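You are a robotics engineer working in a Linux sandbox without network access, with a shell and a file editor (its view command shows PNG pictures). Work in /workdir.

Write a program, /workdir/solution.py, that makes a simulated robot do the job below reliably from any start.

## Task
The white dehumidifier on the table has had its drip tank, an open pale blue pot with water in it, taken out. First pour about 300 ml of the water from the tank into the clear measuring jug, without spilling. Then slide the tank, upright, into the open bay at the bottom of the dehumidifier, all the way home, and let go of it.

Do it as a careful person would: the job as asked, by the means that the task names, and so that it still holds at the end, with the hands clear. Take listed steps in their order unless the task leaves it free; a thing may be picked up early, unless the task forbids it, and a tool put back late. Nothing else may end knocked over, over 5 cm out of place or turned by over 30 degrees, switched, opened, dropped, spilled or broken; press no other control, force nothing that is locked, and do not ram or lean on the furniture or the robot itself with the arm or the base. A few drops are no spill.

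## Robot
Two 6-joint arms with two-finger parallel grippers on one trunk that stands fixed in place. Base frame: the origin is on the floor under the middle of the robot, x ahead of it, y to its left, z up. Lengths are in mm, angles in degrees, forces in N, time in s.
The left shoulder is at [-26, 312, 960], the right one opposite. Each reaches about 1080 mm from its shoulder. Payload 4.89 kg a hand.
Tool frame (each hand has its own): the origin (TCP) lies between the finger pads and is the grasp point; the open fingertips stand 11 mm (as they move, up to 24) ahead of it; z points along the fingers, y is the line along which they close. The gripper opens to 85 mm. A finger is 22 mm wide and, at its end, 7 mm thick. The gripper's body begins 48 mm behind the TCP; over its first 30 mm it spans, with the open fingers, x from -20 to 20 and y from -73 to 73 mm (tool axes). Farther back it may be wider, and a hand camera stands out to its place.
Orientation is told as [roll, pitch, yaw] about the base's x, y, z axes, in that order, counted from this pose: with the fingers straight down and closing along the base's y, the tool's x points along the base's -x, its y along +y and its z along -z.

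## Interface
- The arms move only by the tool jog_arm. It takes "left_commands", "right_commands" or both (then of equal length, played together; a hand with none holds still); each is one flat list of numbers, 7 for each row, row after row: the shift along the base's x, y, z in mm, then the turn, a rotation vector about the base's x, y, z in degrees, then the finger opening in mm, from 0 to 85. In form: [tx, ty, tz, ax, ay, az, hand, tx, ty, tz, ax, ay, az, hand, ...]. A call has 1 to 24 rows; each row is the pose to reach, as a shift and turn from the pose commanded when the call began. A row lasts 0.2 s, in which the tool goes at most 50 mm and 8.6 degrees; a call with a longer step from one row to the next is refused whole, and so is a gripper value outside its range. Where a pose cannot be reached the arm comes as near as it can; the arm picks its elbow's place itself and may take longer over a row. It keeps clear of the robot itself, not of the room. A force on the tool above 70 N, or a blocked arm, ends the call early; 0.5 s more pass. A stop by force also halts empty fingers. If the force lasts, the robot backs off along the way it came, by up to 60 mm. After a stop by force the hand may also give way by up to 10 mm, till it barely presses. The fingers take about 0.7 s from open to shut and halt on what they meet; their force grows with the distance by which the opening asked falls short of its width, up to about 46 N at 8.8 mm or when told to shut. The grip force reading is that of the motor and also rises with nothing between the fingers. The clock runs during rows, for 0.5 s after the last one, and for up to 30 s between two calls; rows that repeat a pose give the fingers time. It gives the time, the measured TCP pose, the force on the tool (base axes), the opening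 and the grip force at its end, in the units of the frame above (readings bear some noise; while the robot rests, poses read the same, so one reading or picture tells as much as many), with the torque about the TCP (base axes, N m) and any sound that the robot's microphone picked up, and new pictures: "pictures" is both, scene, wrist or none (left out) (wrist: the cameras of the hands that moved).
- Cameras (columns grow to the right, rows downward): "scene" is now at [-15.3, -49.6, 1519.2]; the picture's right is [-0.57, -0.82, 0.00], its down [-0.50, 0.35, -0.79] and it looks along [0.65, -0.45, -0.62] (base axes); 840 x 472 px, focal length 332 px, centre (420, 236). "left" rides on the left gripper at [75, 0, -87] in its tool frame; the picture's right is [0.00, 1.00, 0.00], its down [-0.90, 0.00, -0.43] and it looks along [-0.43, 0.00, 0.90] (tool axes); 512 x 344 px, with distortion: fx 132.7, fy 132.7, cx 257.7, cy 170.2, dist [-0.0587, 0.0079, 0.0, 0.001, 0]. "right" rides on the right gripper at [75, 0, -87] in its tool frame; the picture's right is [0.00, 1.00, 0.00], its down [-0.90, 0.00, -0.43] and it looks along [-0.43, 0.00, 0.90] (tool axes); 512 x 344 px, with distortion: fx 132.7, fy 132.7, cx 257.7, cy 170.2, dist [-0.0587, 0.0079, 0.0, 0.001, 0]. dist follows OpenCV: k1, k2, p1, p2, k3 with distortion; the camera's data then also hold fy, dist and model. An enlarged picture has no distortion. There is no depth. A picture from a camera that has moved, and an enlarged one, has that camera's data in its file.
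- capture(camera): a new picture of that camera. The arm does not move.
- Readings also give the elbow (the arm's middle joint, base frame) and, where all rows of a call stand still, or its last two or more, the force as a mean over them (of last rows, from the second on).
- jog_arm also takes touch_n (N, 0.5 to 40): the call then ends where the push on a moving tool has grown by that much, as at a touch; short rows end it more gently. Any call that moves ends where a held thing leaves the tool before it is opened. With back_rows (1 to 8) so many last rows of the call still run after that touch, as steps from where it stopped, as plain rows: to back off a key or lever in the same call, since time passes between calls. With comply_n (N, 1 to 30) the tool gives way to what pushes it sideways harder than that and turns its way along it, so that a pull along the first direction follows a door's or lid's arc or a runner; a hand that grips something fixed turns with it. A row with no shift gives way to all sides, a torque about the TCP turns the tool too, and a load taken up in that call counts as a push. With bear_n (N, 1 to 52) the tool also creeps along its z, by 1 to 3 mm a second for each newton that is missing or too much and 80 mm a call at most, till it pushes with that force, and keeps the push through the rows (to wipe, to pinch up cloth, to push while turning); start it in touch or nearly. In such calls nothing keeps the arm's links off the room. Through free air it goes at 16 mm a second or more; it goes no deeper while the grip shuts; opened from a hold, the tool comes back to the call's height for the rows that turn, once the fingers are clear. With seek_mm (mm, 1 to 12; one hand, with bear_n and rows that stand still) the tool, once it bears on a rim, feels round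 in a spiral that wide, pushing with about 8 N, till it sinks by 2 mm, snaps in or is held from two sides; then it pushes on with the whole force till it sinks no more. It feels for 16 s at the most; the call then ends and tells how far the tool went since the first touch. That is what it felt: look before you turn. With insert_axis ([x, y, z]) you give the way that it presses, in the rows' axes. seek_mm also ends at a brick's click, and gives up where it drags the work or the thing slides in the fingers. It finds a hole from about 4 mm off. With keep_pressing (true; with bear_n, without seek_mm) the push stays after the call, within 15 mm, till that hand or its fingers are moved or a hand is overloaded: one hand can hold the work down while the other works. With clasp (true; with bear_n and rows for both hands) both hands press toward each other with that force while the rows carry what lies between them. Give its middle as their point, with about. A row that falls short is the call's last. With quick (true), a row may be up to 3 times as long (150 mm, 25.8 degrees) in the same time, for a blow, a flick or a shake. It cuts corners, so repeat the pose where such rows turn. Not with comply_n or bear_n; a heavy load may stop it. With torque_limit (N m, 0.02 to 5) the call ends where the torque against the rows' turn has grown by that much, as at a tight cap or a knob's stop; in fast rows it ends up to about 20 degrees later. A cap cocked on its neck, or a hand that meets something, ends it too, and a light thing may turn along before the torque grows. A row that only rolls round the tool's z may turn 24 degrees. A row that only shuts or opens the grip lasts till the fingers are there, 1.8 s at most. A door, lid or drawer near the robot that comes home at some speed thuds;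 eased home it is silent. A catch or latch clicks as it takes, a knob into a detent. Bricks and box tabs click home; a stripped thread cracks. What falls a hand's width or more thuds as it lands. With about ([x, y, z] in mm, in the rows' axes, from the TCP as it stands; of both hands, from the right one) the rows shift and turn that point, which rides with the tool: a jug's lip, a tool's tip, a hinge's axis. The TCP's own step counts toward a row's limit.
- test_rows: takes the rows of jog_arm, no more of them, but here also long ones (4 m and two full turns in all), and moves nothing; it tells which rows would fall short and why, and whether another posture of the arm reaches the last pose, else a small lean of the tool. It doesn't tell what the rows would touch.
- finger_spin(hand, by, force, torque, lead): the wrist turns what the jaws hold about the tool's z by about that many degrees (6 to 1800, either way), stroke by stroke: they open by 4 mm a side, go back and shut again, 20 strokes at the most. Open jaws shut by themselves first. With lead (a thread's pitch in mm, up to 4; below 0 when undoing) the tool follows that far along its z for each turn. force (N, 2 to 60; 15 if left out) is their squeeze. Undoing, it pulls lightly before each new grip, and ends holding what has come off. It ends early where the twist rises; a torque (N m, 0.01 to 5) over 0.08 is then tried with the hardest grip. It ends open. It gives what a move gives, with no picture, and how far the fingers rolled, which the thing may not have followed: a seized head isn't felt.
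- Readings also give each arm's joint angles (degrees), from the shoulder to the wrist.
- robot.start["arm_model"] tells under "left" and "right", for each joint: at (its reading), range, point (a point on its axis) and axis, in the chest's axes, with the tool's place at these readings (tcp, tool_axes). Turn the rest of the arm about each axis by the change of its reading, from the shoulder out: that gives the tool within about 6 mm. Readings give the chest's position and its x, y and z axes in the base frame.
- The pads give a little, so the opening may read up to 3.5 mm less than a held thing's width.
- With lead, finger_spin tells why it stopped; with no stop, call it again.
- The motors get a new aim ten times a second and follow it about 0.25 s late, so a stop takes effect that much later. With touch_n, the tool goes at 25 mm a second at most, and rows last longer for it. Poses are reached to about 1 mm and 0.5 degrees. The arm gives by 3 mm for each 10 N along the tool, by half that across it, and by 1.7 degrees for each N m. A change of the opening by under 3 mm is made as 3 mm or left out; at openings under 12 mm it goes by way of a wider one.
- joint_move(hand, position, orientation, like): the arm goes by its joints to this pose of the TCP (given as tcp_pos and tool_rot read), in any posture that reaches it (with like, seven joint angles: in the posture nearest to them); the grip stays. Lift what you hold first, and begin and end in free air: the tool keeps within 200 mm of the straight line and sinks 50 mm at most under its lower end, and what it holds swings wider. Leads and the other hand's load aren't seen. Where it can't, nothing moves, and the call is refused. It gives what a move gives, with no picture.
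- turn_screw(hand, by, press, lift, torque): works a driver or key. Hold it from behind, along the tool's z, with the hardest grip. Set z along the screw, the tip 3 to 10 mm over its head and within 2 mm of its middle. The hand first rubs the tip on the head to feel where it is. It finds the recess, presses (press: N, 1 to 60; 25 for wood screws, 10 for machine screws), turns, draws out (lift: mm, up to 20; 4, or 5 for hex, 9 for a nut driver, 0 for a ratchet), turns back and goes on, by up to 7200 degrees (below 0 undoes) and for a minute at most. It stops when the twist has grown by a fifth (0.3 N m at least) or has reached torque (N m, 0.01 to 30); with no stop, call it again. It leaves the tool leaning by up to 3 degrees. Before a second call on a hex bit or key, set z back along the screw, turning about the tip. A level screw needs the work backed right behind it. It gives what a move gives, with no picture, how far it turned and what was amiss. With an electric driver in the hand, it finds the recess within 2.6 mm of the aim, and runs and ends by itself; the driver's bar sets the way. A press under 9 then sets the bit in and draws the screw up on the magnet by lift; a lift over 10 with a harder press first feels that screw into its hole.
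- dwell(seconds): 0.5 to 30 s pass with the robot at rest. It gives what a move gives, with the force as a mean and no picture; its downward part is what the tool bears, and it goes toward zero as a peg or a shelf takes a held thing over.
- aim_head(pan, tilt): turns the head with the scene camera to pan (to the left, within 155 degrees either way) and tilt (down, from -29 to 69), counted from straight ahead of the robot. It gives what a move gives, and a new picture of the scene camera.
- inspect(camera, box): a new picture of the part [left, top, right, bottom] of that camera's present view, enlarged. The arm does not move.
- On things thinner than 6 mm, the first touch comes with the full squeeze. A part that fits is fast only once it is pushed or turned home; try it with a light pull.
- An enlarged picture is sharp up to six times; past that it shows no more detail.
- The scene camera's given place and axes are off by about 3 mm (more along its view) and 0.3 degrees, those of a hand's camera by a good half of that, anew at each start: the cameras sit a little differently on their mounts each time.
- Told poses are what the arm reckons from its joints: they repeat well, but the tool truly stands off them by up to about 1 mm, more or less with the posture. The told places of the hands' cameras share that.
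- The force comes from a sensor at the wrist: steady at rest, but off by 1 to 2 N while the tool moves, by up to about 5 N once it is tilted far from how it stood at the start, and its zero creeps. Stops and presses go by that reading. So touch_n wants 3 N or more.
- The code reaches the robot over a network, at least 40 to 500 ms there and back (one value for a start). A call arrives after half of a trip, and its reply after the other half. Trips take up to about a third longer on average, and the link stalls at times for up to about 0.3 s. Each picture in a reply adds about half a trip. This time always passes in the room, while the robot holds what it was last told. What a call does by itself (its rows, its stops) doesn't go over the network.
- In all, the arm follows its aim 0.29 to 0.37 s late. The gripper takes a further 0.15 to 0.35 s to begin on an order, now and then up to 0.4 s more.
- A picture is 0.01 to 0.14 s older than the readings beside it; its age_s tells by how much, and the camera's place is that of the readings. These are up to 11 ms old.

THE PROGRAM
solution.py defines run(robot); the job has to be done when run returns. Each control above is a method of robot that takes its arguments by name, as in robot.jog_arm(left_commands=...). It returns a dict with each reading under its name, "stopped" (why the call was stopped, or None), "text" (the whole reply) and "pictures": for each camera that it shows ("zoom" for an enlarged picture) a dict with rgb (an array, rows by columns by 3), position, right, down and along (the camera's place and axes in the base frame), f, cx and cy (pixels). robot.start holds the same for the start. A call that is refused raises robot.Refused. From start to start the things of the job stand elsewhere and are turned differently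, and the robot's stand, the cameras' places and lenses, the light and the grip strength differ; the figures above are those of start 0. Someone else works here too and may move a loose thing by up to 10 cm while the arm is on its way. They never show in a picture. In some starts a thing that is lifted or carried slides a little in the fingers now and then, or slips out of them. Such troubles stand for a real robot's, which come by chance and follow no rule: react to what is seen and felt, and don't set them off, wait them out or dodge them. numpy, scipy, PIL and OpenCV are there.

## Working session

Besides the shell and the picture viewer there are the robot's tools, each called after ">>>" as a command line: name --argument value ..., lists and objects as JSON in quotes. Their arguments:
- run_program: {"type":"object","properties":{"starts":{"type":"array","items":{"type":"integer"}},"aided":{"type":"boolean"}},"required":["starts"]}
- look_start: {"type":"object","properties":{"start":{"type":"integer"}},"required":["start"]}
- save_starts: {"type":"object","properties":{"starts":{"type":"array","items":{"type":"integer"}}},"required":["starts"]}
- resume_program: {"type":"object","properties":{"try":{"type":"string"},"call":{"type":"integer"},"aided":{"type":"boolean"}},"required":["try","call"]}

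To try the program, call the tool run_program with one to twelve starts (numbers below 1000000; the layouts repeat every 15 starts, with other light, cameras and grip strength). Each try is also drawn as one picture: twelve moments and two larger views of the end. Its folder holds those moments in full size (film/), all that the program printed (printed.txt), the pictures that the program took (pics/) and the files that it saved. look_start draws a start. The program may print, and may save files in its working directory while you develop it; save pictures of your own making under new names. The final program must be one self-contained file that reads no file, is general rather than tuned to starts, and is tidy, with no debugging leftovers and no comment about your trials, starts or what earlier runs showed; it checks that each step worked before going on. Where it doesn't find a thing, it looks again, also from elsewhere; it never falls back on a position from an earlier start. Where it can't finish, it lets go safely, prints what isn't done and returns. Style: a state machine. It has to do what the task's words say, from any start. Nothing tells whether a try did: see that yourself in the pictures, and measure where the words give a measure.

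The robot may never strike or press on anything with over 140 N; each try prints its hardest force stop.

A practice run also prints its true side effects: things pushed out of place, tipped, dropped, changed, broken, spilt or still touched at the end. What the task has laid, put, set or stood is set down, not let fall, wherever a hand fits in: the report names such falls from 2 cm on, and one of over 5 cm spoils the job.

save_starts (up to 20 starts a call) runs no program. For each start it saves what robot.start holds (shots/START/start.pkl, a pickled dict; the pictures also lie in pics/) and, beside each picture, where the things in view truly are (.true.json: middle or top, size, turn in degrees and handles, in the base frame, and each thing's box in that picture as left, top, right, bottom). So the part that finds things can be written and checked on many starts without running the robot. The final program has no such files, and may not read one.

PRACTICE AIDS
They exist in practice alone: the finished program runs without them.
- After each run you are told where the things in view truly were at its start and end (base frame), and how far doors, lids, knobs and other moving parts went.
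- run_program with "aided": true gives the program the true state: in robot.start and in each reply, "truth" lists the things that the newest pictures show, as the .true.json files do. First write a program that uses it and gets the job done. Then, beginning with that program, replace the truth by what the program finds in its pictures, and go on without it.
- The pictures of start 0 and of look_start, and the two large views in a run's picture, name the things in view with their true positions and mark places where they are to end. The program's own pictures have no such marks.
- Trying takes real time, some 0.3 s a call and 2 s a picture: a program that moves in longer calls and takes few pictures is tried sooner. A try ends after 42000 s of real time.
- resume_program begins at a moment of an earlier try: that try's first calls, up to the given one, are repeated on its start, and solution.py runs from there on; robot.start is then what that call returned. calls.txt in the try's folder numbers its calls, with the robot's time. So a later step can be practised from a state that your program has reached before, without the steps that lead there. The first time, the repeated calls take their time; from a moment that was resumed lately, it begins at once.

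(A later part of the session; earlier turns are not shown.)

```bash
cd /workdir && cat w/src/e_job.py
```

```text
# ----------------------------------------------------------------------------------- the job

SURVEY_JOINTS = np.array([[pan, -22.0, 65.0, 75.0, 90.0, 0.0] for pan in (-40, -10, -70)])
MOST_SETBACKS, MOST_SLIPS, MOST_POURS = 12, 20, 9


class Job:
    """The state machine: each state does one step, checks it and returns the next state."""

    def __init__(self, robot):
        self.robot = robot
        self.arms = [Arm(robot, "left"), Arm(robot, "right")]
        self.cameras = {arm: Camera(robot, arm) for arm in self.arms}
        self.room = Room(self.arms)
        self.arm = None         # the arm that does the work
        self.pinch = None       # the tool's pose in the tank's frame as it took the tank
        self.hold = None        # the same with what the tank has slid since, while it is held
        self.slide = 0.0        # how far it has slid
        self.seems_lower = 0.0  # by how much the hand's camera sees the tank lower than it is
        self.station = None     # the tank's pose for weighing it and looking at the jug
        self.tare = None        # ml that the load at the station and the water in the jug come to
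        self.aim = None         # the direction of the pour, the tank's spin and the tilt at which it first ran
        self.last_pour = None   # the tilt of a pour that has yet to be measured, and the ml in the tank before it
        self.lag = 1.6          # how much further the hand has to tilt than the tank's shape tells, as the pads give
        self.total = 400.0      # ml in the tank and the jug together; a low guess until the tank is weighed
        self.poured = 0.0       # ml in the jug
        self.pours = self.slips = self.setbacks = 0
        self.pour_done = self.home = False

    def run(self):
        state = self.survey
        while state:
            try:
                state = state()
            except Slip as slip:
                print(f"{state.__name__}: {slip}")
                self.slips += 1
                state = self.regrip if self.slips <= MOST_SLIPS else self.give_up
            except (Trouble, self.robot.Refused) as trouble:
                state = self.setback(f"{state.__name__}: {trouble}", self.put_down)
        print(f"The jug holds about {self.poured:.0f} ml.")
        if not self.pour_done:
            print(f"Not done: pouring {WANTED_ML:.0f} ml into the jug.")
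        print("The tank is home in the bay." if self.home else "Not done: sliding the tank home.")

    def setback(self, reason, state):
        """Tells of a step that did not work, and returns the state to go on with."""
        print(reason)
        self.setbacks += 1
        if self.setbacks > MOST_SETBACKS + 2:
            return None
        return state if self.setbacks <= MOST_SETBACKS else self.give_up

    # States

    def survey(self):
        """Looks over the table from high up for the tank, and for the dehumidifier beside it."""
        room = self.room
        for arm in sorted(self.arms, key=lambda arm: -abs(place(arm.pose)[1])):
            self.travel(arm, arm.forward(SURVEY_JOINTS[self.setbacks % 3])[0])
        room.bay = room.jug = None
        views = {arm: self.cameras[arm].wide() for arm in self.arms}
        rim, fit = best_of(spot_tank(view) for view in views.values())
        if fit < 0.55:
            return self.setback("The tank is not in sight.", self.survey)
        self.arm = min(self.arms, key=lambda arm: length(arm.pan - rim))
        view = self.look(rim, views[self.arm].eye)
        room.tank, fit = fit_tank([self.camera.close(rim, 160)], rim, 15, 15)
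        if fit < 0.45:
            return self.setback("What looked like the tank is something else.", self.survey)
        bay, fit = best_of(spot_case([each], room.tank) for each in (view, views[self.arm]))
        if fit < 0.38:
            return self.setback("The dehumidifier is not in sight.", self.survey)
        room.bay, room.votes = bay, 0.0
        return self.find_bay

    def find_bay(self):
        """Measures the dehumidifier's front from two sides."""
        room = self.room
        front = apply(room.bay, np.array([[BAY_DEPTH, 0, 230]]))[0]
        out, toward = room.bay[:3, 0], unit((self.arm.pan - front) * [1, 1, 0])
        views = [self.look(front, front + 450 * unit(way) + 170 * Z, 330)
                 for way in (out + 0.6 * toward, 0.25 * out + toward)]
        bay, fit = fit_case(views, room.bay, 15)
        if fit < 0.42:
            return self.setback("The dehumidifier is not where it seemed to be.", self.survey)
        room.bay = bay
        room.tank[2] = room.rim_height(room.tank)
        return self.find_tank if self.pour_done and room.jug is not None else self.find_jug

    def find_jug(self):
        """Searches the table before the dehumidifier for the jug, stretch by stretch, and makes sure from above."""
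        room = self.room
        room.jug = None
        near_side = np.sign(room.in_bay_frame(np.zeros(3))[1])
        for out in (600, 350, 850):
            middle = apply(room.bay, np.array([[out, 150 * near_side, JUG_HEIGHT]]))[0]
            views = [self.look(middle, middle + along * room.bay[:3, 0] + 400 * Z) for along in (-120, 120)]
            for rim, _ in spot_jug(views, middle, 400, self.poured)[:3]:
                if length(rim - room.tank) > 120 and plan_view(room, self.arm, rim, rim + 260 * Z, 120) is not None:
                    rim, fit = spot_jug([self.look(rim, rim + 260 * Z, 140, leeway=120)], rim, 110, self.poured)[0]
                    if fit > (0.38 if self.pours else 0.43):
                        room.jug = rim
                        self.chart(views)
                        return self.find_tank
        return self.setback("The jug is not in sight.", self.find_jug)

    def find_tank(self):
        """Looks at the tank from close by; where it stands tells what is to be done with it."""
        room = self.room
        middle, inside = room.tank - TANK_HEIGHT / 2 * Z, room.in_bay(room.tank)
        eye = middle + (330 * room.bay[:3, 0] + 130 * Z if inside else 150 * room.bay[:3, 0] + 380 * Z)
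        steps = np.arange(-240, 241, 8.0)
        rims = room.tank + vectors(*combinations(steps, steps), 0)
        rims[:, 2] = room.rim_height(rims)
        view = self.look(middle, eye, 170 if inside else None)
        rim, fit = pick_out_tank(view, rims)
        if fit < 0.4:
            return self.setback("The tank does not seem to stand where it was.", self.find_tank)
        room.tank = rim
        self.chart([] if inside else [view])
        if not (self.pour_done and room.in_bay(rim)):
            return self.pick
        self.home = room.in_bay_frame(rim)[0] < HOME[0] + 13
        return None if self.home else self.setback("The tank is not home yet.", self.push)

    def pick(self):
        """Pinches the tank's wall, for pouring or for the bay, and lifts the tank; before pouring, weighs it."""
        arm, room = self.arm, self.room
        if self.pour_done:
            hold, pose = plan_pinch(room, arm, ENTRY_LEANS, lambda roadmap, _: plan_entry(room, arm, roadmap.hold))
        else:
            hold, pose = plan_pinch(room, arm, POURING_LEANS, self.plan_pouring)
        self.travel(arm, shift(HOVER * Z) @ pose)
        arm.grip(PINCH_OPENING)
        empty = None if self.pours else arm.weigh(shift(HOVER * Z) @ pose, 3)
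        rim, fit = fit_tank([self.camera.close(room.tank, 130)], room.tank, 8, 5)
        if fit < 0.45 or length(rim - room.tank) > 20:
            return self.setback("The tank has been moved.", self.find_tank)
        self.seems_lower, rim[2] = room.tank[2] - rim[2], room.tank[2]
        pose, room.tank = shift(rim - room.tank) @ pose, rim
        arm.follow(shift(HOVER * Z) @ pose)
        self.pinch, self.hold, self.slide, self.station = hold, hold, 0.0, None
        if arm.follow(pose, mm=10, touch=8):
            raise Trouble("the fingers met something on the way down")
        arm.grip(0)
        if not self.holding:
            raise Trouble("the fingers did not catch the tank's wall")
        lifted = shift(LOW_CARRY * Z) @ pose
        arm.follow(lifted, mm=8)
        self.check_hold(12)
        if empty is not None:
            self.total = (arm.weigh(lifted, 3) - empty - TANK_WEIGHT) * ML_PER_N
            self.check_hold(15)
        return self.enter_bay if self.pour_done else self.measure

    def measure(self):
        """From beside the jug, weighs the tank and sees where the jug stands and how much it holds."""
        arm, room = self.arm, self.room
        if self.station is None:
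            self.aim = self.tare = None
            self.station, _ = self.plan_pouring(self.roadmap(), self.tank_pose)
        self.carry_to(self.station)
        self.check_hold(35)
        load = arm.weigh(self.station @ self.hold, 4) * ML_PER_N
        weighed = self.tare - load if self.tare is not None and self.holding else self.poured
        sightings = spot_jug([self.camera.close(room.jug - 50 * Z, 130)], room.jug, 110, weighed)
        rim, fit = best_of((rim, fit + 0.06 * (length(rim - room.jug) < 15)) for rim, fit in sightings)
        if self.pours:
            self.take_stock(weighed, rim)
        self.tare = load + self.poured
        if self.missing < max(12, 4 * self.pours):
            self.pour_done = True
            return self.carry_back
        if self.slide > 17:
            raise Slip("the tank sits too low in the fingers for pouring")
        if self.pours == MOST_POURS:
            return self.give_up
        if length(rim - room.jug) > 15 or fit < 0.24:
            room.jug, self.station = rim, None
            return self.setback("The jug has been moved.", self.measure if fit > 0.3 else self.put_down)
        return self.pour

    def pour(self):
        """Tips the tank over the jug for most of what is missing, and rights it again."""
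        self.aim = self.aim or self.roadmap().pour(self.tank_pose, self.water, self.missing)[0]
        tilt = min(tilt_giving(self.water, self.missing * (1 - self.missing / 2000)) + self.lag, TILTS[-1])
        brink = min(tilt_keeping(self.water) + min(self.lag, 0) - 2, tilt)
        self.carry_to(self.pour_poses([0])[0])
        self.tip(0, brink - 10, 10)
        self.check_hold(28)
        self.last_pour, self.pours = (tilt, self.water), self.pours + 1
        self.poured += outflow(self.water, tilt - self.lag)
        self.tip(brink - 10, brink, 6)
        self.tip(brink, tilt, POUR_PACE)
        self.arm.rest(POUR_HOLD)
        self.tip(tilt, 0, 10)
        self.check_hold(32)
        return self.measure

    def carry_back(self):
        """Stands the tank before the bay, so that it can be taken with a pinch that fits in."""
        before_bay = apply(self.room.bay, np.array([[280.0, 0, 0]]))[0]
        self.carry(self.roadmap().way_to_stand(self.tank_pose, before_bay))
        self.stand()
        return self.find_bay

    def enter_bay(self):
        """Slides the tank into the mouth of the bay, as far as the hand fits in, and lets go of it."""
        arm, room = self.arm, self.room
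        entry = entry_from(room, plan_entry(room, arm, self.pinch)[0])
        self.carry_to(entry[0])
        self.check_hold(12)
        if arm.follow(entry[:3] @ self.hold, mm=10, touch=8) or arm.follow(entry[3] @ self.hold, mm=1.6, touch=6):
            if length((place(self.tank_pose) - place(entry[3]))[:2]) > 8:
                raise Trouble("the tank met something on its way into the bay")
            arm.follow(shift(3 * room.bay[:3, 0]) @ arm.pose)
        self.stand()
        return self.push

    def push(self):
        """Pushes the tank with the open fingertips till it meets the back of the bay."""
        arm, room = self.arm, self.room
        path = plan_push(room, arm)
        arm.grip(85)
        self.travel(arm, path[0], low=True)
        arm.follow(path[1:], mm=6, touch=10)
        room.tank = apply(room.bay, HOME[None])[0]
        arm.follow(path[room.in_bay_frame(place(path))[:, 0] > room.in_bay_frame(place(arm.pose))[0] - 1][::-1], mm=15)
        return self.find_tank

    def put_down(self):
        """Gets the hand free after a setback, and goes on from a fresh look."""
        room = self.room
        if room.bay is None:
            return self.survey
        self.free_hand()
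        if room.in_bay(room.tank):
            return self.find_tank
        return self.find_bay

    def regrip(self):
        """Stands a tank that has slipped, so that it can be taken anew."""
        self.free_hand()
        return self.find_tank

    def give_up(self):
        """Lets go safely and ends."""
        if self.room.bay is not None:
            self.free_hand()
        return None

    # Steps that the states share

    @property
    def camera(self):
        return self.cameras[self.arm]

    @property
    def tank_pose(self):
        return self.arm.pose @ np.linalg.inv(self.hold)

    @property
    def water(self):
        return self.total - self.poured

    @property
    def missing(self):
        return WANTED_ML - self.poured

    @property
    def holding(self):
        return self.hold is not None and 1.2 < self.arm.opening < 14

    def travel(self, arm, goal, **options):
        arm.follow(plan_travel(self.room, arm, goal, **options))

    def look(self, target, eye, radius=None, leeway=160):
        """A picture of the target from near the eye's place; after each setback, from a little elsewhere."""
        eye = eye + 50 * min(self.setbacks, 1) * heading(140.0 * self.setbacks)
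        pose = plan_view(self.room, self.arm, target, eye, leeway)
        if pose is None:
            raise Trouble("found no place to look from")
        self.travel(self.arm, pose)
        return self.camera.wide() if radius is None else self.camera.close(target, radius)

    def chart(self, views):
        room = self.room
        vessels = [(room.tank, TANK_RIM), (room.jug, JUG_RIM)]
        room.chart(sum(map_table(view, apply(room.bay, MAP_POINTS), vessels) for view in views))

    def carry(self, way):
        """Carries the tank along the way, making sure of the hold before it passes over anything."""
        first, *rest = np.split(way, 1 + np.flatnonzero(np.diff(np.sign(self.room.space(place(way)) - 5)) < 0)[:1])
        self.arm.follow(first @ self.hold, mm=18, degrees=4.5)
        for leg in rest:
            self.check_hold(30)
            self.arm.follow(leg @ self.hold, mm=18, degrees=4.5)

    def carry_to(self, pose):
        self.carry(self.roadmap().route(self.tank_pose, [pose]).way)

    def check_hold(self, most):
        """Sees how the tank sits in the fingers; it may have slid down by at most so much."""
        if not self.holding:
            raise Slip("the tank is no longer in the hand")
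        self.slide = fit_held(self.camera.wide(), self.arm.pose @ np.linalg.inv(self.pinch)) - self.seems_lower
        self.hold = shift(max(0, self.slide - 2) * Z) @ self.pinch
        if self.slide > most:
            raise Slip(f"the tank has slid {self.slide:.0f} mm in the fingers")

    def roadmap(self):
        return Roadmap(self.room, self.arm, self.hold)

    def plan_pouring(self, roadmap, start):
        """The station for looking at the jug between the pours, and the cost of pouring."""
        _, route = roadmap.pour(start, self.water, self.missing)
        return roadmap.station(start, route.way[-1]), route.cost

    def pour_poses(self, tilts):
        return pouring(self.room.jug, *self.aim, tilts)

    def tip(self, start, end, pace):
        """Rolls the tank over the jug's edge from one tilt to another, at so many degrees a second."""
        tilts = np.linspace(start, end, 2 + int(abs(end - start) / 2))
        self.arm.follow(self.pour_poses(tilts) @ self.hold, mm=10, degrees=pace / 5)

    def take_stock(self, weighed, rim):
        """Reads the jug's level, or goes by the weight where that can't be seen, and learns from the last pour."""
        seen, fit = fit_water(self.camera.close(rim - 120 * Z, 80), rim, weighed)
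        self.poured = seen if fit > 0.38 and min(seen, weighed) > 60 else weighed
        if self.last_pour:
            tilt, before = self.last_pour
            self.lag, self.last_pour = tilt - tilt_giving(before, before - self.water), None

    def stand(self):
        """Lowers the tank till it is borne, and lets go of it."""
        arm, room = self.arm, self.room
        rim, hanging = place(self.tank_pose), arm.load
        lowest = shift((room.rim_height(rim) - 30 - rim[2]) * Z) @ arm.pose
        for _ in range(4):
            arm.follow(lowest, mm=2.5, touch=6)
            if arm.load < hanging - 2 or place(arm.pose)[2] < place(lowest)[2] + 36:
                break
        self.let_go()

    def let_go(self):
        """Opens the fingers and draws them off the tank's wall, and out of the bay if they are in it."""
        arm, room, tank = self.arm, self.room, self.tank_pose
        room.tank = np.append(place(tank)[:2], room.rim_height(place(tank)))
        if room.in_bay(room.tank):
            way = shift(room.tank - place(tank)) @ tank @ release(self.pinch)
            arm.grip(16)
            arm.follow(way[0], mm=5)
        else:
            way = shift(max(0, room.tank[2] + HOVER - PINCH_DEPTH - place(arm.pose)[2]) * Z) @ arm.pose
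        arm.grip(PINCH_OPENING)
        self.hold = None
        arm.follow(way, mm=6, degrees=3)

    def free_hand(self):
        """Stands the tank on the nearest bare table if it is held; one that is all but out is not carried on."""
        arm, room = self.arm, self.room
        arm.rest(0.5)
        if self.holding:
            if self.aim and tilt_of(self.tank_pose) > 4:
                self.tip(tilt_of(self.tank_pose), 0, 10)
            out = room.in_bay_frame(place(self.tank_pose))[0]
            arm.follow(shift(max(0, 175 - out) * room.bay[:3, 0]) @ arm.pose, mm=10)
            if room.space(place(self.tank_pose)) < 0 and self.slide < 50:
                with suppress(Trouble):
                    self.carry(Roadmap(room, arm, self.pinch).way_to_stand(self.tank_pose, place(self.tank_pose)))
        if self.holding:
            self.stand()
        elif self.hold is not None:
            self.let_go()


def run(robot):
    Job(robot).run()
```

```bash
cd /workdir && cat w/src/b_plan.py w/src/c_view.py
```

```text
# ---------------------------------------------------------------------------------- planning

HOME = np.array([-14.0, 0.0, BAY_FLOOR + TANK_HEIGHT])
HOVER, PINCH_DEPTH, PINCH_OPENING, RUN_UP, PUSH_HEIGHT = 75.0, 36.0, 40.0, 125.0, 45.0
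POUR_PACE, POUR_HOLD = 1.25, 4.0        # degrees a second while water runs, and seconds at the last tilt

# A straight pinch holds best, but a leaning one reaches farther and fits under the bay's ceiling.
POURING_LEANS, ENTRY_LEANS = (0, 6, 12, 20, 28), (28, 22)

# A way for the carried tank: which of the goals it leads to, its cost, and the tank's poses on it.
Route = namedtuple("Route", "goal cost way")


def pinch(lean, sense):
    """The tool's pose in the tank's frame: astride the wall, leaning along it, with the camera on top."""
    wall = shift((TANK_RIM - 1) * X) @ turn(Y, TANK_TAPER) @ shift((0.4 * lean - PINCH_DEPTH) * Z)
    return wall @ turn(X, sense * lean) @ turn(Z, -sense * 90) @ turn(Y, 180)


def release(hold):
    """The open hand's poses in the tank's frame as it leans out of the bay and draws off the wall."""
    splayed = shift([[TANK_RIM, 0, 0]] * 4 + [[TANK_RIM + 40, 0, 5]]) @ turn(Y, [0, 15, 15, 15, 15])
    return splayed @ shift(-TANK_RIM * X) @ hold @ shift(np.outer([0, 0, -32, -66, -66], Z))


def kept_table():
    """The most that the tank keeps (ml) at each tilt."""
    tilts = np.arange(0, 93.0)
    depth, across = combinations(np.arange(0.5, TANK_HEIGHT - 4), np.linspace(-0.995, 0.995, 200))
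    radius = TANK_RIM - 2.5 - depth * (TANK_RIM - TANK_FOOT) / TANK_HEIGHT
    volume = 2 * radius ** 2 * np.sqrt(1 - across ** 2) * 0.01 / 1000
    inward = TANK_RIM - 2.5 - across * radius
    return tilts, np.array([volume[depth * np.cos(a) > inward * np.sin(a)].sum() for a in np.radians(tilts)])


TILTS, KEPT = kept_table()


def tilt_keeping(ml):
    return float(np.interp(-ml, -KEPT, TILTS))


def outflow(water, tilt):
    """How much (ml) runs out when the tank is tipped this far at the pouring pace, and held there."""
    tilts = np.append(np.arange(tilt_keeping(water), tilt, POUR_PACE / 10), [tilt] * int(10 * (POUR_HOLD + 1.7)))
    left = water
    for kept in np.interp(tilts, TILTS, KEPT):
        left -= 0.0003 * max(0.0, left - kept) ** 2
    return water - left


def tilt_giving(water, ml):
    tilts = tilt_keeping(water) + np.arange(0, 30, 0.5)
    return float(np.interp(ml, [outflow(water, tilt) for tilt in tilts], tilts))


def pouring(jug, azimuth, spin, onset, tilts):
    """Poses of the tank as it rolls over the jug's edge, clear of spout and handle, toward azimuth."""
    tilts = np.asarray(tilts, float)
    wall = np.radians(tilts + TANK_TAPER)
    gap = np.interp(tilts, [0, 30], [35, 12])
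    over = np.radians(np.maximum(tilts, onset - 6) + TANK_TAPER)
    along = np.interp(tilts, [0, onset - 6], [0, 1])
    along = along * (JUG_HANDLE - 20 + 12 * np.cos(over)) / np.sin(over) + (1 - along) * 88
    lip = vectors(along * np.sin(wall) - gap * np.cos(wall) - JUG_HANDLE, 0,
                  along * np.cos(wall) + gap * np.sin(wall) - 3)
    return (shift(jug) @ turn(Z, azimuth) @ shift(lip) @ turn(Y, tilts) @ shift(-TANK_RIM * X)
            @ turn(Z, spin))


def plan_travel(room, arm, goal, **options):
    """A short free path for the empty hand: straight in its joints, or over two waypoints."""
    start, end = arm.joints, arm.inverse(goal)[0]
    spread = np.array([25.0, 20, 20, 30, 30, 60])
    noise = np.random.default_rng(0).normal(size=(3, 600, 6)) * spread * np.linspace(0, 1.5, 600)[:, None]
    stops = np.stack(np.broadcast_arrays(start, (2 * start + end) / 3 + noise[0] + noise[1] / 2,
                                         (start + 2 * end) / 3 + noise[0] + noise[2] / 2, end), 1)
    order = np.argsort(length(np.diff(stops, axis=1) / spread).sum(1))
    weights = np.maximum(0, 1 - np.abs(np.linspace(0, 3, 46)[:, None] - np.arange(4)))
    for wanted, part in itertools.product((22, 10), np.split(order, 30)):
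        paths = arm.forward(weights @ stops[part])[0]
        margin = room.margin(arm, paths, 85, **options)
        away = [length(place(paths - paths[:, k, None])) for k in (0, -1)]
        needed = np.minimum(margin[:, :1] + 0.1 * away[0], margin[:, -1:] + 0.1 * away[1]) - 4
        free = np.all(margin >= np.clip(needed, -60, wanted), 1)
        if free.any():
            return paths[np.argmax(free)]
    raise Trouble("found no free path for the arm")


class Roadmap:
    """Where an arm can carry the upright tank with a given hold. Costs are in steps of 30 mm or 10 degrees."""

    def __init__(self, room, arm, hold):
        self.room, self.arm, self.hold = room, arm, hold
        out, aside, spin = combinations(np.arange(180, 1200, 30), np.arange(-360, 361, 30), np.arange(0, 360, 10))
        poses = room.carried(room.bay @ standing(vectors(out, aside, 0, spin)))
        margins = self.margin(poses)
        self.poses, self.margins = poses[margins > 8], margins[margins > 8]

    def margin(self, poses):
        return self.room.margin(self.arm, (poses @ self.hold)[:, None], 0, hold=self.hold)[:, 0]

    def hazard(self, poses):
        """How bad a place it would be for the tank to slip: 0 over the bare table, up to 8 over other things."""
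        return np.maximum(0, 14 - self.room.space(place(poses))) / 10

    def route(self, start, goals, penalties=0.0, onward=None):
        """The cheapest route to one of the goals, with a view to going onward from there."""
        poses = np.concatenate([[start, start if onward is None else onward], goals, self.poses])
        toll = 1 + self.hazard(poses) + np.pad(np.maximum(0, 25 - self.margins) / 4, (2 + len(goals), 0))
        features = np.column_stack([place(poses)[:, :2] / 30, self.arm.inverse(poses @ self.hold)[0][:, 5] / 10])
        a, b = cKDTree(features).query_pairs(2.0, output_type="ndarray").T
        steps = (length(features[a] - features[b]) + 1e-3) * (toll[a] + toll[b]) / 2
        costs, previous = dijkstra(coo_matrix((steps, (a, b)), (len(poses),) * 2), False, [0, 1], True)
        total = penalties + (costs[0] + np.minimum(costs[1], 500))[2:2 + len(goals)]
        if not np.isfinite(total).any():
            raise Trouble("found no free path for the tank")
        nodes = [2 + np.argmin(total)]
        while nodes[-1]:
            nodes.append(previous[0, nodes[-1]])
        way = poses[nodes[::-1]]
        states = np.column_stack([place(way), np.unwrap(bearing(way[:, :3, 0]), period=360)])
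        states = uniform_filter1d(np.repeat(np.pad(states, ((1, 1), (0, 0)), "edge"), 3, 0), 9, 0, mode="nearest")
        return Route(nodes[0] - 2, total.min(), np.concatenate([self.room.carried(standing(states)), way[-1:]]))

    def pour(self, start, water, missing):
        """The best way to pour (its direction, the tank's spin and the tilt at which water runs), and its route."""
        azimuth, aside = combinations(np.arange(0, 360, 7.5), [0, 15, -15, 30, -30])
        aims = vectors(azimuth, aside - 180, tilt_keeping(water))
        tilts = np.linspace(0, min(TILTS[-1], tilt_keeping(water - missing) + 8), 10)
        paths = pouring(self.room.jug, aims[:, :1], aims[:, 1:2], tilt_keeping(water), tilts)
        margin = self.room.margin(self.arm, paths @ self.hold, 0, hold=self.hold, ignore=("jug",)).min(1)
        penalties = 3 * np.maximum(0, 24 - margin) + 2 * np.abs(aside) + 8 * self.hazard(paths[:, 0])
        route = self.route(start, paths[margin > 10, 0], penalties[margin > 10])
        return tuple(aims[margin > 10][route.goal]), route

    def station(self, start, onward):
        """A pose of the tank with the pinch toward the jug, so that the hand's camera sees all of the jug."""
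        azimuth, aside, away = combinations(np.arange(0, 360, 7.5), [0, 10, 20], [300, 270])
        poses = self.room.carried(shift(self.room.jug - away[:, None] * heading(azimuth))
                                  @ turn(Z, azimuth - np.sign(self.hold[1, 0]) * aside))
        usable = self.margin(poses) > 15
        penalties = (300 - away) / 5 + np.abs(aside - 5) / 2 + 8 * self.hazard(poses)
        return self.route(start, poses[usable], penalties[usable], onward).way[-1]

    def way_to_stand(self, start, near):
        """The way to a bare place near the given one, where the hand has room to leave the tank."""
        poses = self.poses[(self.room.space(place(self.poses)) > 8) & (self.margins > 15)]
        heights = self.room.table + TANK_HEIGHT - PINCH_DEPTH + np.array([0, HOVER + 8])
        leaving = at_height((poses @ self.hold)[:, None], heights)
        poses = poses[self.room.margin(self.arm, leaving, PINCH_OPENING, ignore=("tank",)).min(1) > 15]
        return self.route(start, poses, length((place(poses) - near)[:, :2]) / 8).way


def entry_from(room, start):
    """The tank's poses as it goes from the start before the bay straight into it, just above its floor."""
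    steps = np.array([[0, 0, 0], [55 - RUN_UP, 0, 0], [25 - RUN_UP, 0, -11], [-RUN_UP, 0, -11]])
    return shift(steps @ room.bay[:3, :3].T) @ start


def plan_entry(room, arm, hold):
    """The start from which the hand can take the tank deepest into the bay and let go of it, and its cost."""
    depth, aside, spin = combinations(np.arange(48, 70, 3.0), np.arange(-60, 61, 15.0), np.arange(-60, 61, 3.0))
    starts = room.bay @ standing(vectors(depth + RUN_UP, aside, HOME[2] + 18, spin))
    paths = entry_from(room, starts[:, None])
    going = room.margin(arm, paths @ hold, 0, hold=hold, low=True).min(1)
    leaving = at_height(paths[:, -1:], room.table + HOME[2]) @ release(hold)
    leaving = room.margin(arm, leaving, PINCH_OPENING, low=True, ignore=("tank",)).min(1)
    costs = 3 * depth + 0.45 * np.abs(aside) - 3.9 * np.minimum(leaving, 10)
    usable = np.minimum(going, leaving) >= 5
    if not usable.any():
        raise Trouble("found no way into the bay")
    return starts[usable][np.argmin(costs[usable])], costs[usable].min()


def plan_pinch(room, arm, leans, errand):
    """The best hold for an errand, and the tool's pose for taking the tank so. The first lean is the favourite.

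    Given a hold's roadmap and the tank's pose, the errand tells where the tank goes first and what the rest costs.
    """
    tanks = shift(room.tank) @ turn(Z, np.arange(0, 360, 5.0))
    least, best = np.inf, None
    for lean, sense in itertools.product(leans, (1, -1)):
        hold, handicap = pinch(lean, sense), 3 * abs(lean - leans[0])
        paths = shift(np.outer([HOVER + 8, 0], Z)) @ tanks[:, None] @ hold
        margin = room.margin(arm, paths, PINCH_OPENING, ignore=("tank",)).min(1)
        usable, penalties = margin > 15, 0.03 * arm.swing(tanks @ hold, arm.pose) + np.maximum(0, 35 - margin)
        if usable.any() and handicap + 20 < least:
            with suppress(Trouble):
                roadmap = Roadmap(room, arm, hold)
                goal, cost = errand(roadmap, tanks[np.argmax(margin)])
                route = roadmap.route(goal, tanks[usable], penalties[usable])
                if cost + route.cost + handicap < least:
                    least, best = cost + route.cost + handicap, (hold, tanks[usable][route.goal] @ hold)
    if best is None:
        raise Trouble("found no way to take the tank")
    return best


def plan_push(room, arm):
    """Tool poses that push the tank home between the open fingertips, toward the bay's middle if there is room."""
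    out, aside, _ = room.in_bay_frame(room.tank)
    centring, askew, pitch, steeper, roll = [column[:, None] for column in combinations(
        [1, 0.5, 0], np.arange(-25, 26, 5.0), np.arange(20, 51, 2.5), [0, 4, 8], [0, 180])]
    run_up, stretch = max(BAY_DEPTH + 10 - out, 30), max(out - HOME[0] - 12, 1)
    slope = centring * np.clip(aside / stretch, -0.6, 0.6) * (abs(aside) > 8)
    centres = vectors([out + run_up, out, out - stretch / 2, out - stretch, HOME[0] - 13],
                      aside + slope * [run_up, 0, -stretch / 2, -stretch, -stretch], BAY_FLOOR + PUSH_HEIGHT)
    yaw = np.degrees(np.arctan(slope)) + askew
    tools = (turn(Z, 180 + yaw) @ shift(-54 * X) @ turn(Y, 90 + pitch + steeper * [1, 0.8, 0.5, 0.2, 0])
             @ turn(Z, roll) @ shift(-11 * Z))
    paths = room.bay @ shift(centres) @ tools
    balls = hand_balls(85)[4:]
    margin = np.minimum(room.margin(arm, paths, 85, low=True, ignore=("tank",)),
                        (length(apply(tools, balls[:, :3])[..., :2]) - balls[:, 3]).min(2) - TANK_RIM + 10)
    margin = np.where(np.abs(yaw) < 36, margin.min(1, keepdims=True), -np.inf)
    best = np.argmax(np.minimum(margin, 20) + 3 * np.minimum(margin, 8) - 0.3 * np.abs(askew) - 0.2 * steeper
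                     + 0.4 * abs(aside) * centring)
    if margin[best] < -12:
        raise Trouble("found no way to push the tank")
    return paths[best]


def plan_view(room, arm, target, wish, leeway):
    """A handy tool pose that points at the target with the camera near the place wished for, or None."""
    steps = np.linspace(-leeway, leeway, 5)
    *offset, roll = combinations(steps, steps, steps[1:], np.arange(0, 360, 24.0))
    offset = vectors(*offset)
    sight = unit(target - wish - offset)
    poses = (shift(wish + offset) @ turn(Z, bearing(sight)) @ turn(Y, np.degrees(np.arccos(sight[:, 2])))
             @ turn(Z, roll) @ shift(-CAMERA))
    margin = room.margin(arm, poses[:, None], 85)[:, 0]
    best = np.argmin(np.where(margin > 30, arm.swing(poses, arm.pose) + 200 * length(offset) / leeway, np.inf))
    return poses[best] if margin[best] > 30 else None


# ------------------------------------------------------------------------------------ vision

# A picture's channels, all in logs, each with the step in it that is hardly more than grain.
FAINT = {"light": 0.05,     # brightness
         "dull": 0.05,      # brightness without glints
         "stark": 0.05,     # how far the brightness lies from the jug's own grey
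         "warm": 0.04,      # red over blue
         "unlike": 0.04}    # how far that lies from the tank's pale blue
JUG_GREY, TANK_WARMTH = -1.0, -0.4


class View:
    """A picture with its camera."""

    def __init__(self, picture):
        self.eye = np.array(picture["position"], float)
        self.axes = np.stack([picture["right"], picture["down"], picture["along"]], 1)
        self.focal = np.array([picture["f"], picture.get("fy", picture["f"])])
        self.centre = np.array([picture["cx"], picture["cy"]])
        self.bend = picture.get("dist", np.zeros(5))
        logs = np.log(np.asarray(picture["rgb"], np.float32) + 12)
        light, warm = logs.mean(2), logs[..., 0] - logs[..., 2]
        self.size = np.array(light.shape[::-1], float)
        dull = cv2.morphologyEx(light, cv2.MORPH_OPEN, cv2.getStructuringElement(cv2.MORPH_ELLIPSE, (7, 7)))
        warm -= np.median(warm[light >= np.median(light)])
        self.channels = {"light": light, "dull": dull, "stark": np.abs(light - np.percentile(light, 75) - JUG_GREY),
                         "warm": warm, "unlike": np.abs(warm - TANK_WARMTH)}
        self.slopes = {}

    def project(self, points):
        """Pixel columns and rows of points; those behind the camera land far outside."""
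        local = (points - self.eye) @ self.axes
        flat = local[..., :2] / np.maximum(local[..., 2:], 1e-3)
        k1, k2, p1, p2, _ = self.bend
        if k1:
            x, y = np.clip(flat[..., 0], -9, 9), np.clip(flat[..., 1], -9, 9)
            r2 = x * x + y * y
            scale = 1 + k1 * r2 + k2 * r2 * r2
            flat = vectors(x * scale + 2 * p1 * x * y + p2 * (r2 + 2 * x * x),
                           y * scale + 2 * p2 * x * y + p1 * (r2 + 2 * y * y))
        return flat * self.focal + self.centre - 0.5

    @staticmethod
    def sample(image, pixels):
        pixels = np.clip(pixels, -9, 9999).astype(np.float32)
        return cv2.remap(image, pixels, None, cv2.INTER_LINEAR)

    def shows(self, points):
        """Whether points lie in a wide picture of a hand's camera, clear of the fingers at its bottom."""
        across, down = np.moveaxis(self.project(points) - self.centre, -1, 0)
        inside = (np.abs(across) < self.size[0] / 2 - 8) & (np.abs(down) < self.size[1] / 2 - 8)
        return inside & (down < 0.62 * np.maximum(0, np.abs(across) - 22))

    def values(self, channel, points):
        return self.sample(self.channels[channel], self.project(points))

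    def steps(self, channel, blur, lines):
        """For each stroke of each line, how clearly the channel rises from its left to its right: -1 to 1."""
        if (channel, blur) not in self.slopes:
            smooth = cv2.GaussianBlur(self.channels[channel], (0, 0), blur)
            slope = np.dstack(np.gradient(smooth)[::-1]) * np.float32(2.5 * blur)
            strongest = cv2.dilate(length(slope), np.ones((2 * int(blur + 1.5) + 1,) * 2))
            self.slopes[channel, blur] = slope / (strongest[..., None] + FAINT[channel])
        pixels = self.project(lines)
        way = unit(np.diff(pixels, axis=-2))
        slope = self.sample(self.slopes[channel, blur], (pixels[:, 1:] + pixels[:, :-1]) / 2)
        return way[..., 0] * slope[..., 1] - way[..., 1] * slope[..., 0]

    def blur_for(self, mm, target):
        """The blur, in pixels, that spreads an edge at the target by about this much."""
        pixels = mm * self.focal[0] / length(target - self.eye)
        return max(1.0, round(float(pixels) * 2) / 2)


class Camera:
    """The camera on one hand."""

    def __init__(self, robot, arm):
        self.robot, self.arm = robot, arm
        self.first, self.first_pose = View(robot.start["pictures"][arm.name]), arm.pose

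    def wide(self):
        return View(self.robot.capture(camera=self.arm.name)["pictures"][self.arm.name])

    def close(self, target, radius):
        """An enlarged picture of the ball of that radius round the target; a wide one if that is as good."""
        first, size = self.first, self.first.size
        target = apply(self.first_pose @ np.linalg.inv(self.arm.pose), np.array([target]))[0]
        pixels = first.project(target + radius * np.vstack([np.eye(3), -np.eye(3)]) @ first.axes.T)
        low, high = np.clip(pixels.min(0), 0, size), np.clip(pixels.max(0), 0, size)
        share = max(np.max((high - low) / size), 1 / 6)
        if share > 0.75:
            return self.wide()
        corner = np.clip((low + high - share * size) / 2, 0, size - share * size)
        box = [int(round(v)) for v in np.append(corner, corner + share * size)]
        return View(self.robot.inspect(camera=self.arm.name, box=box)["pictures"]["zoom"])
```

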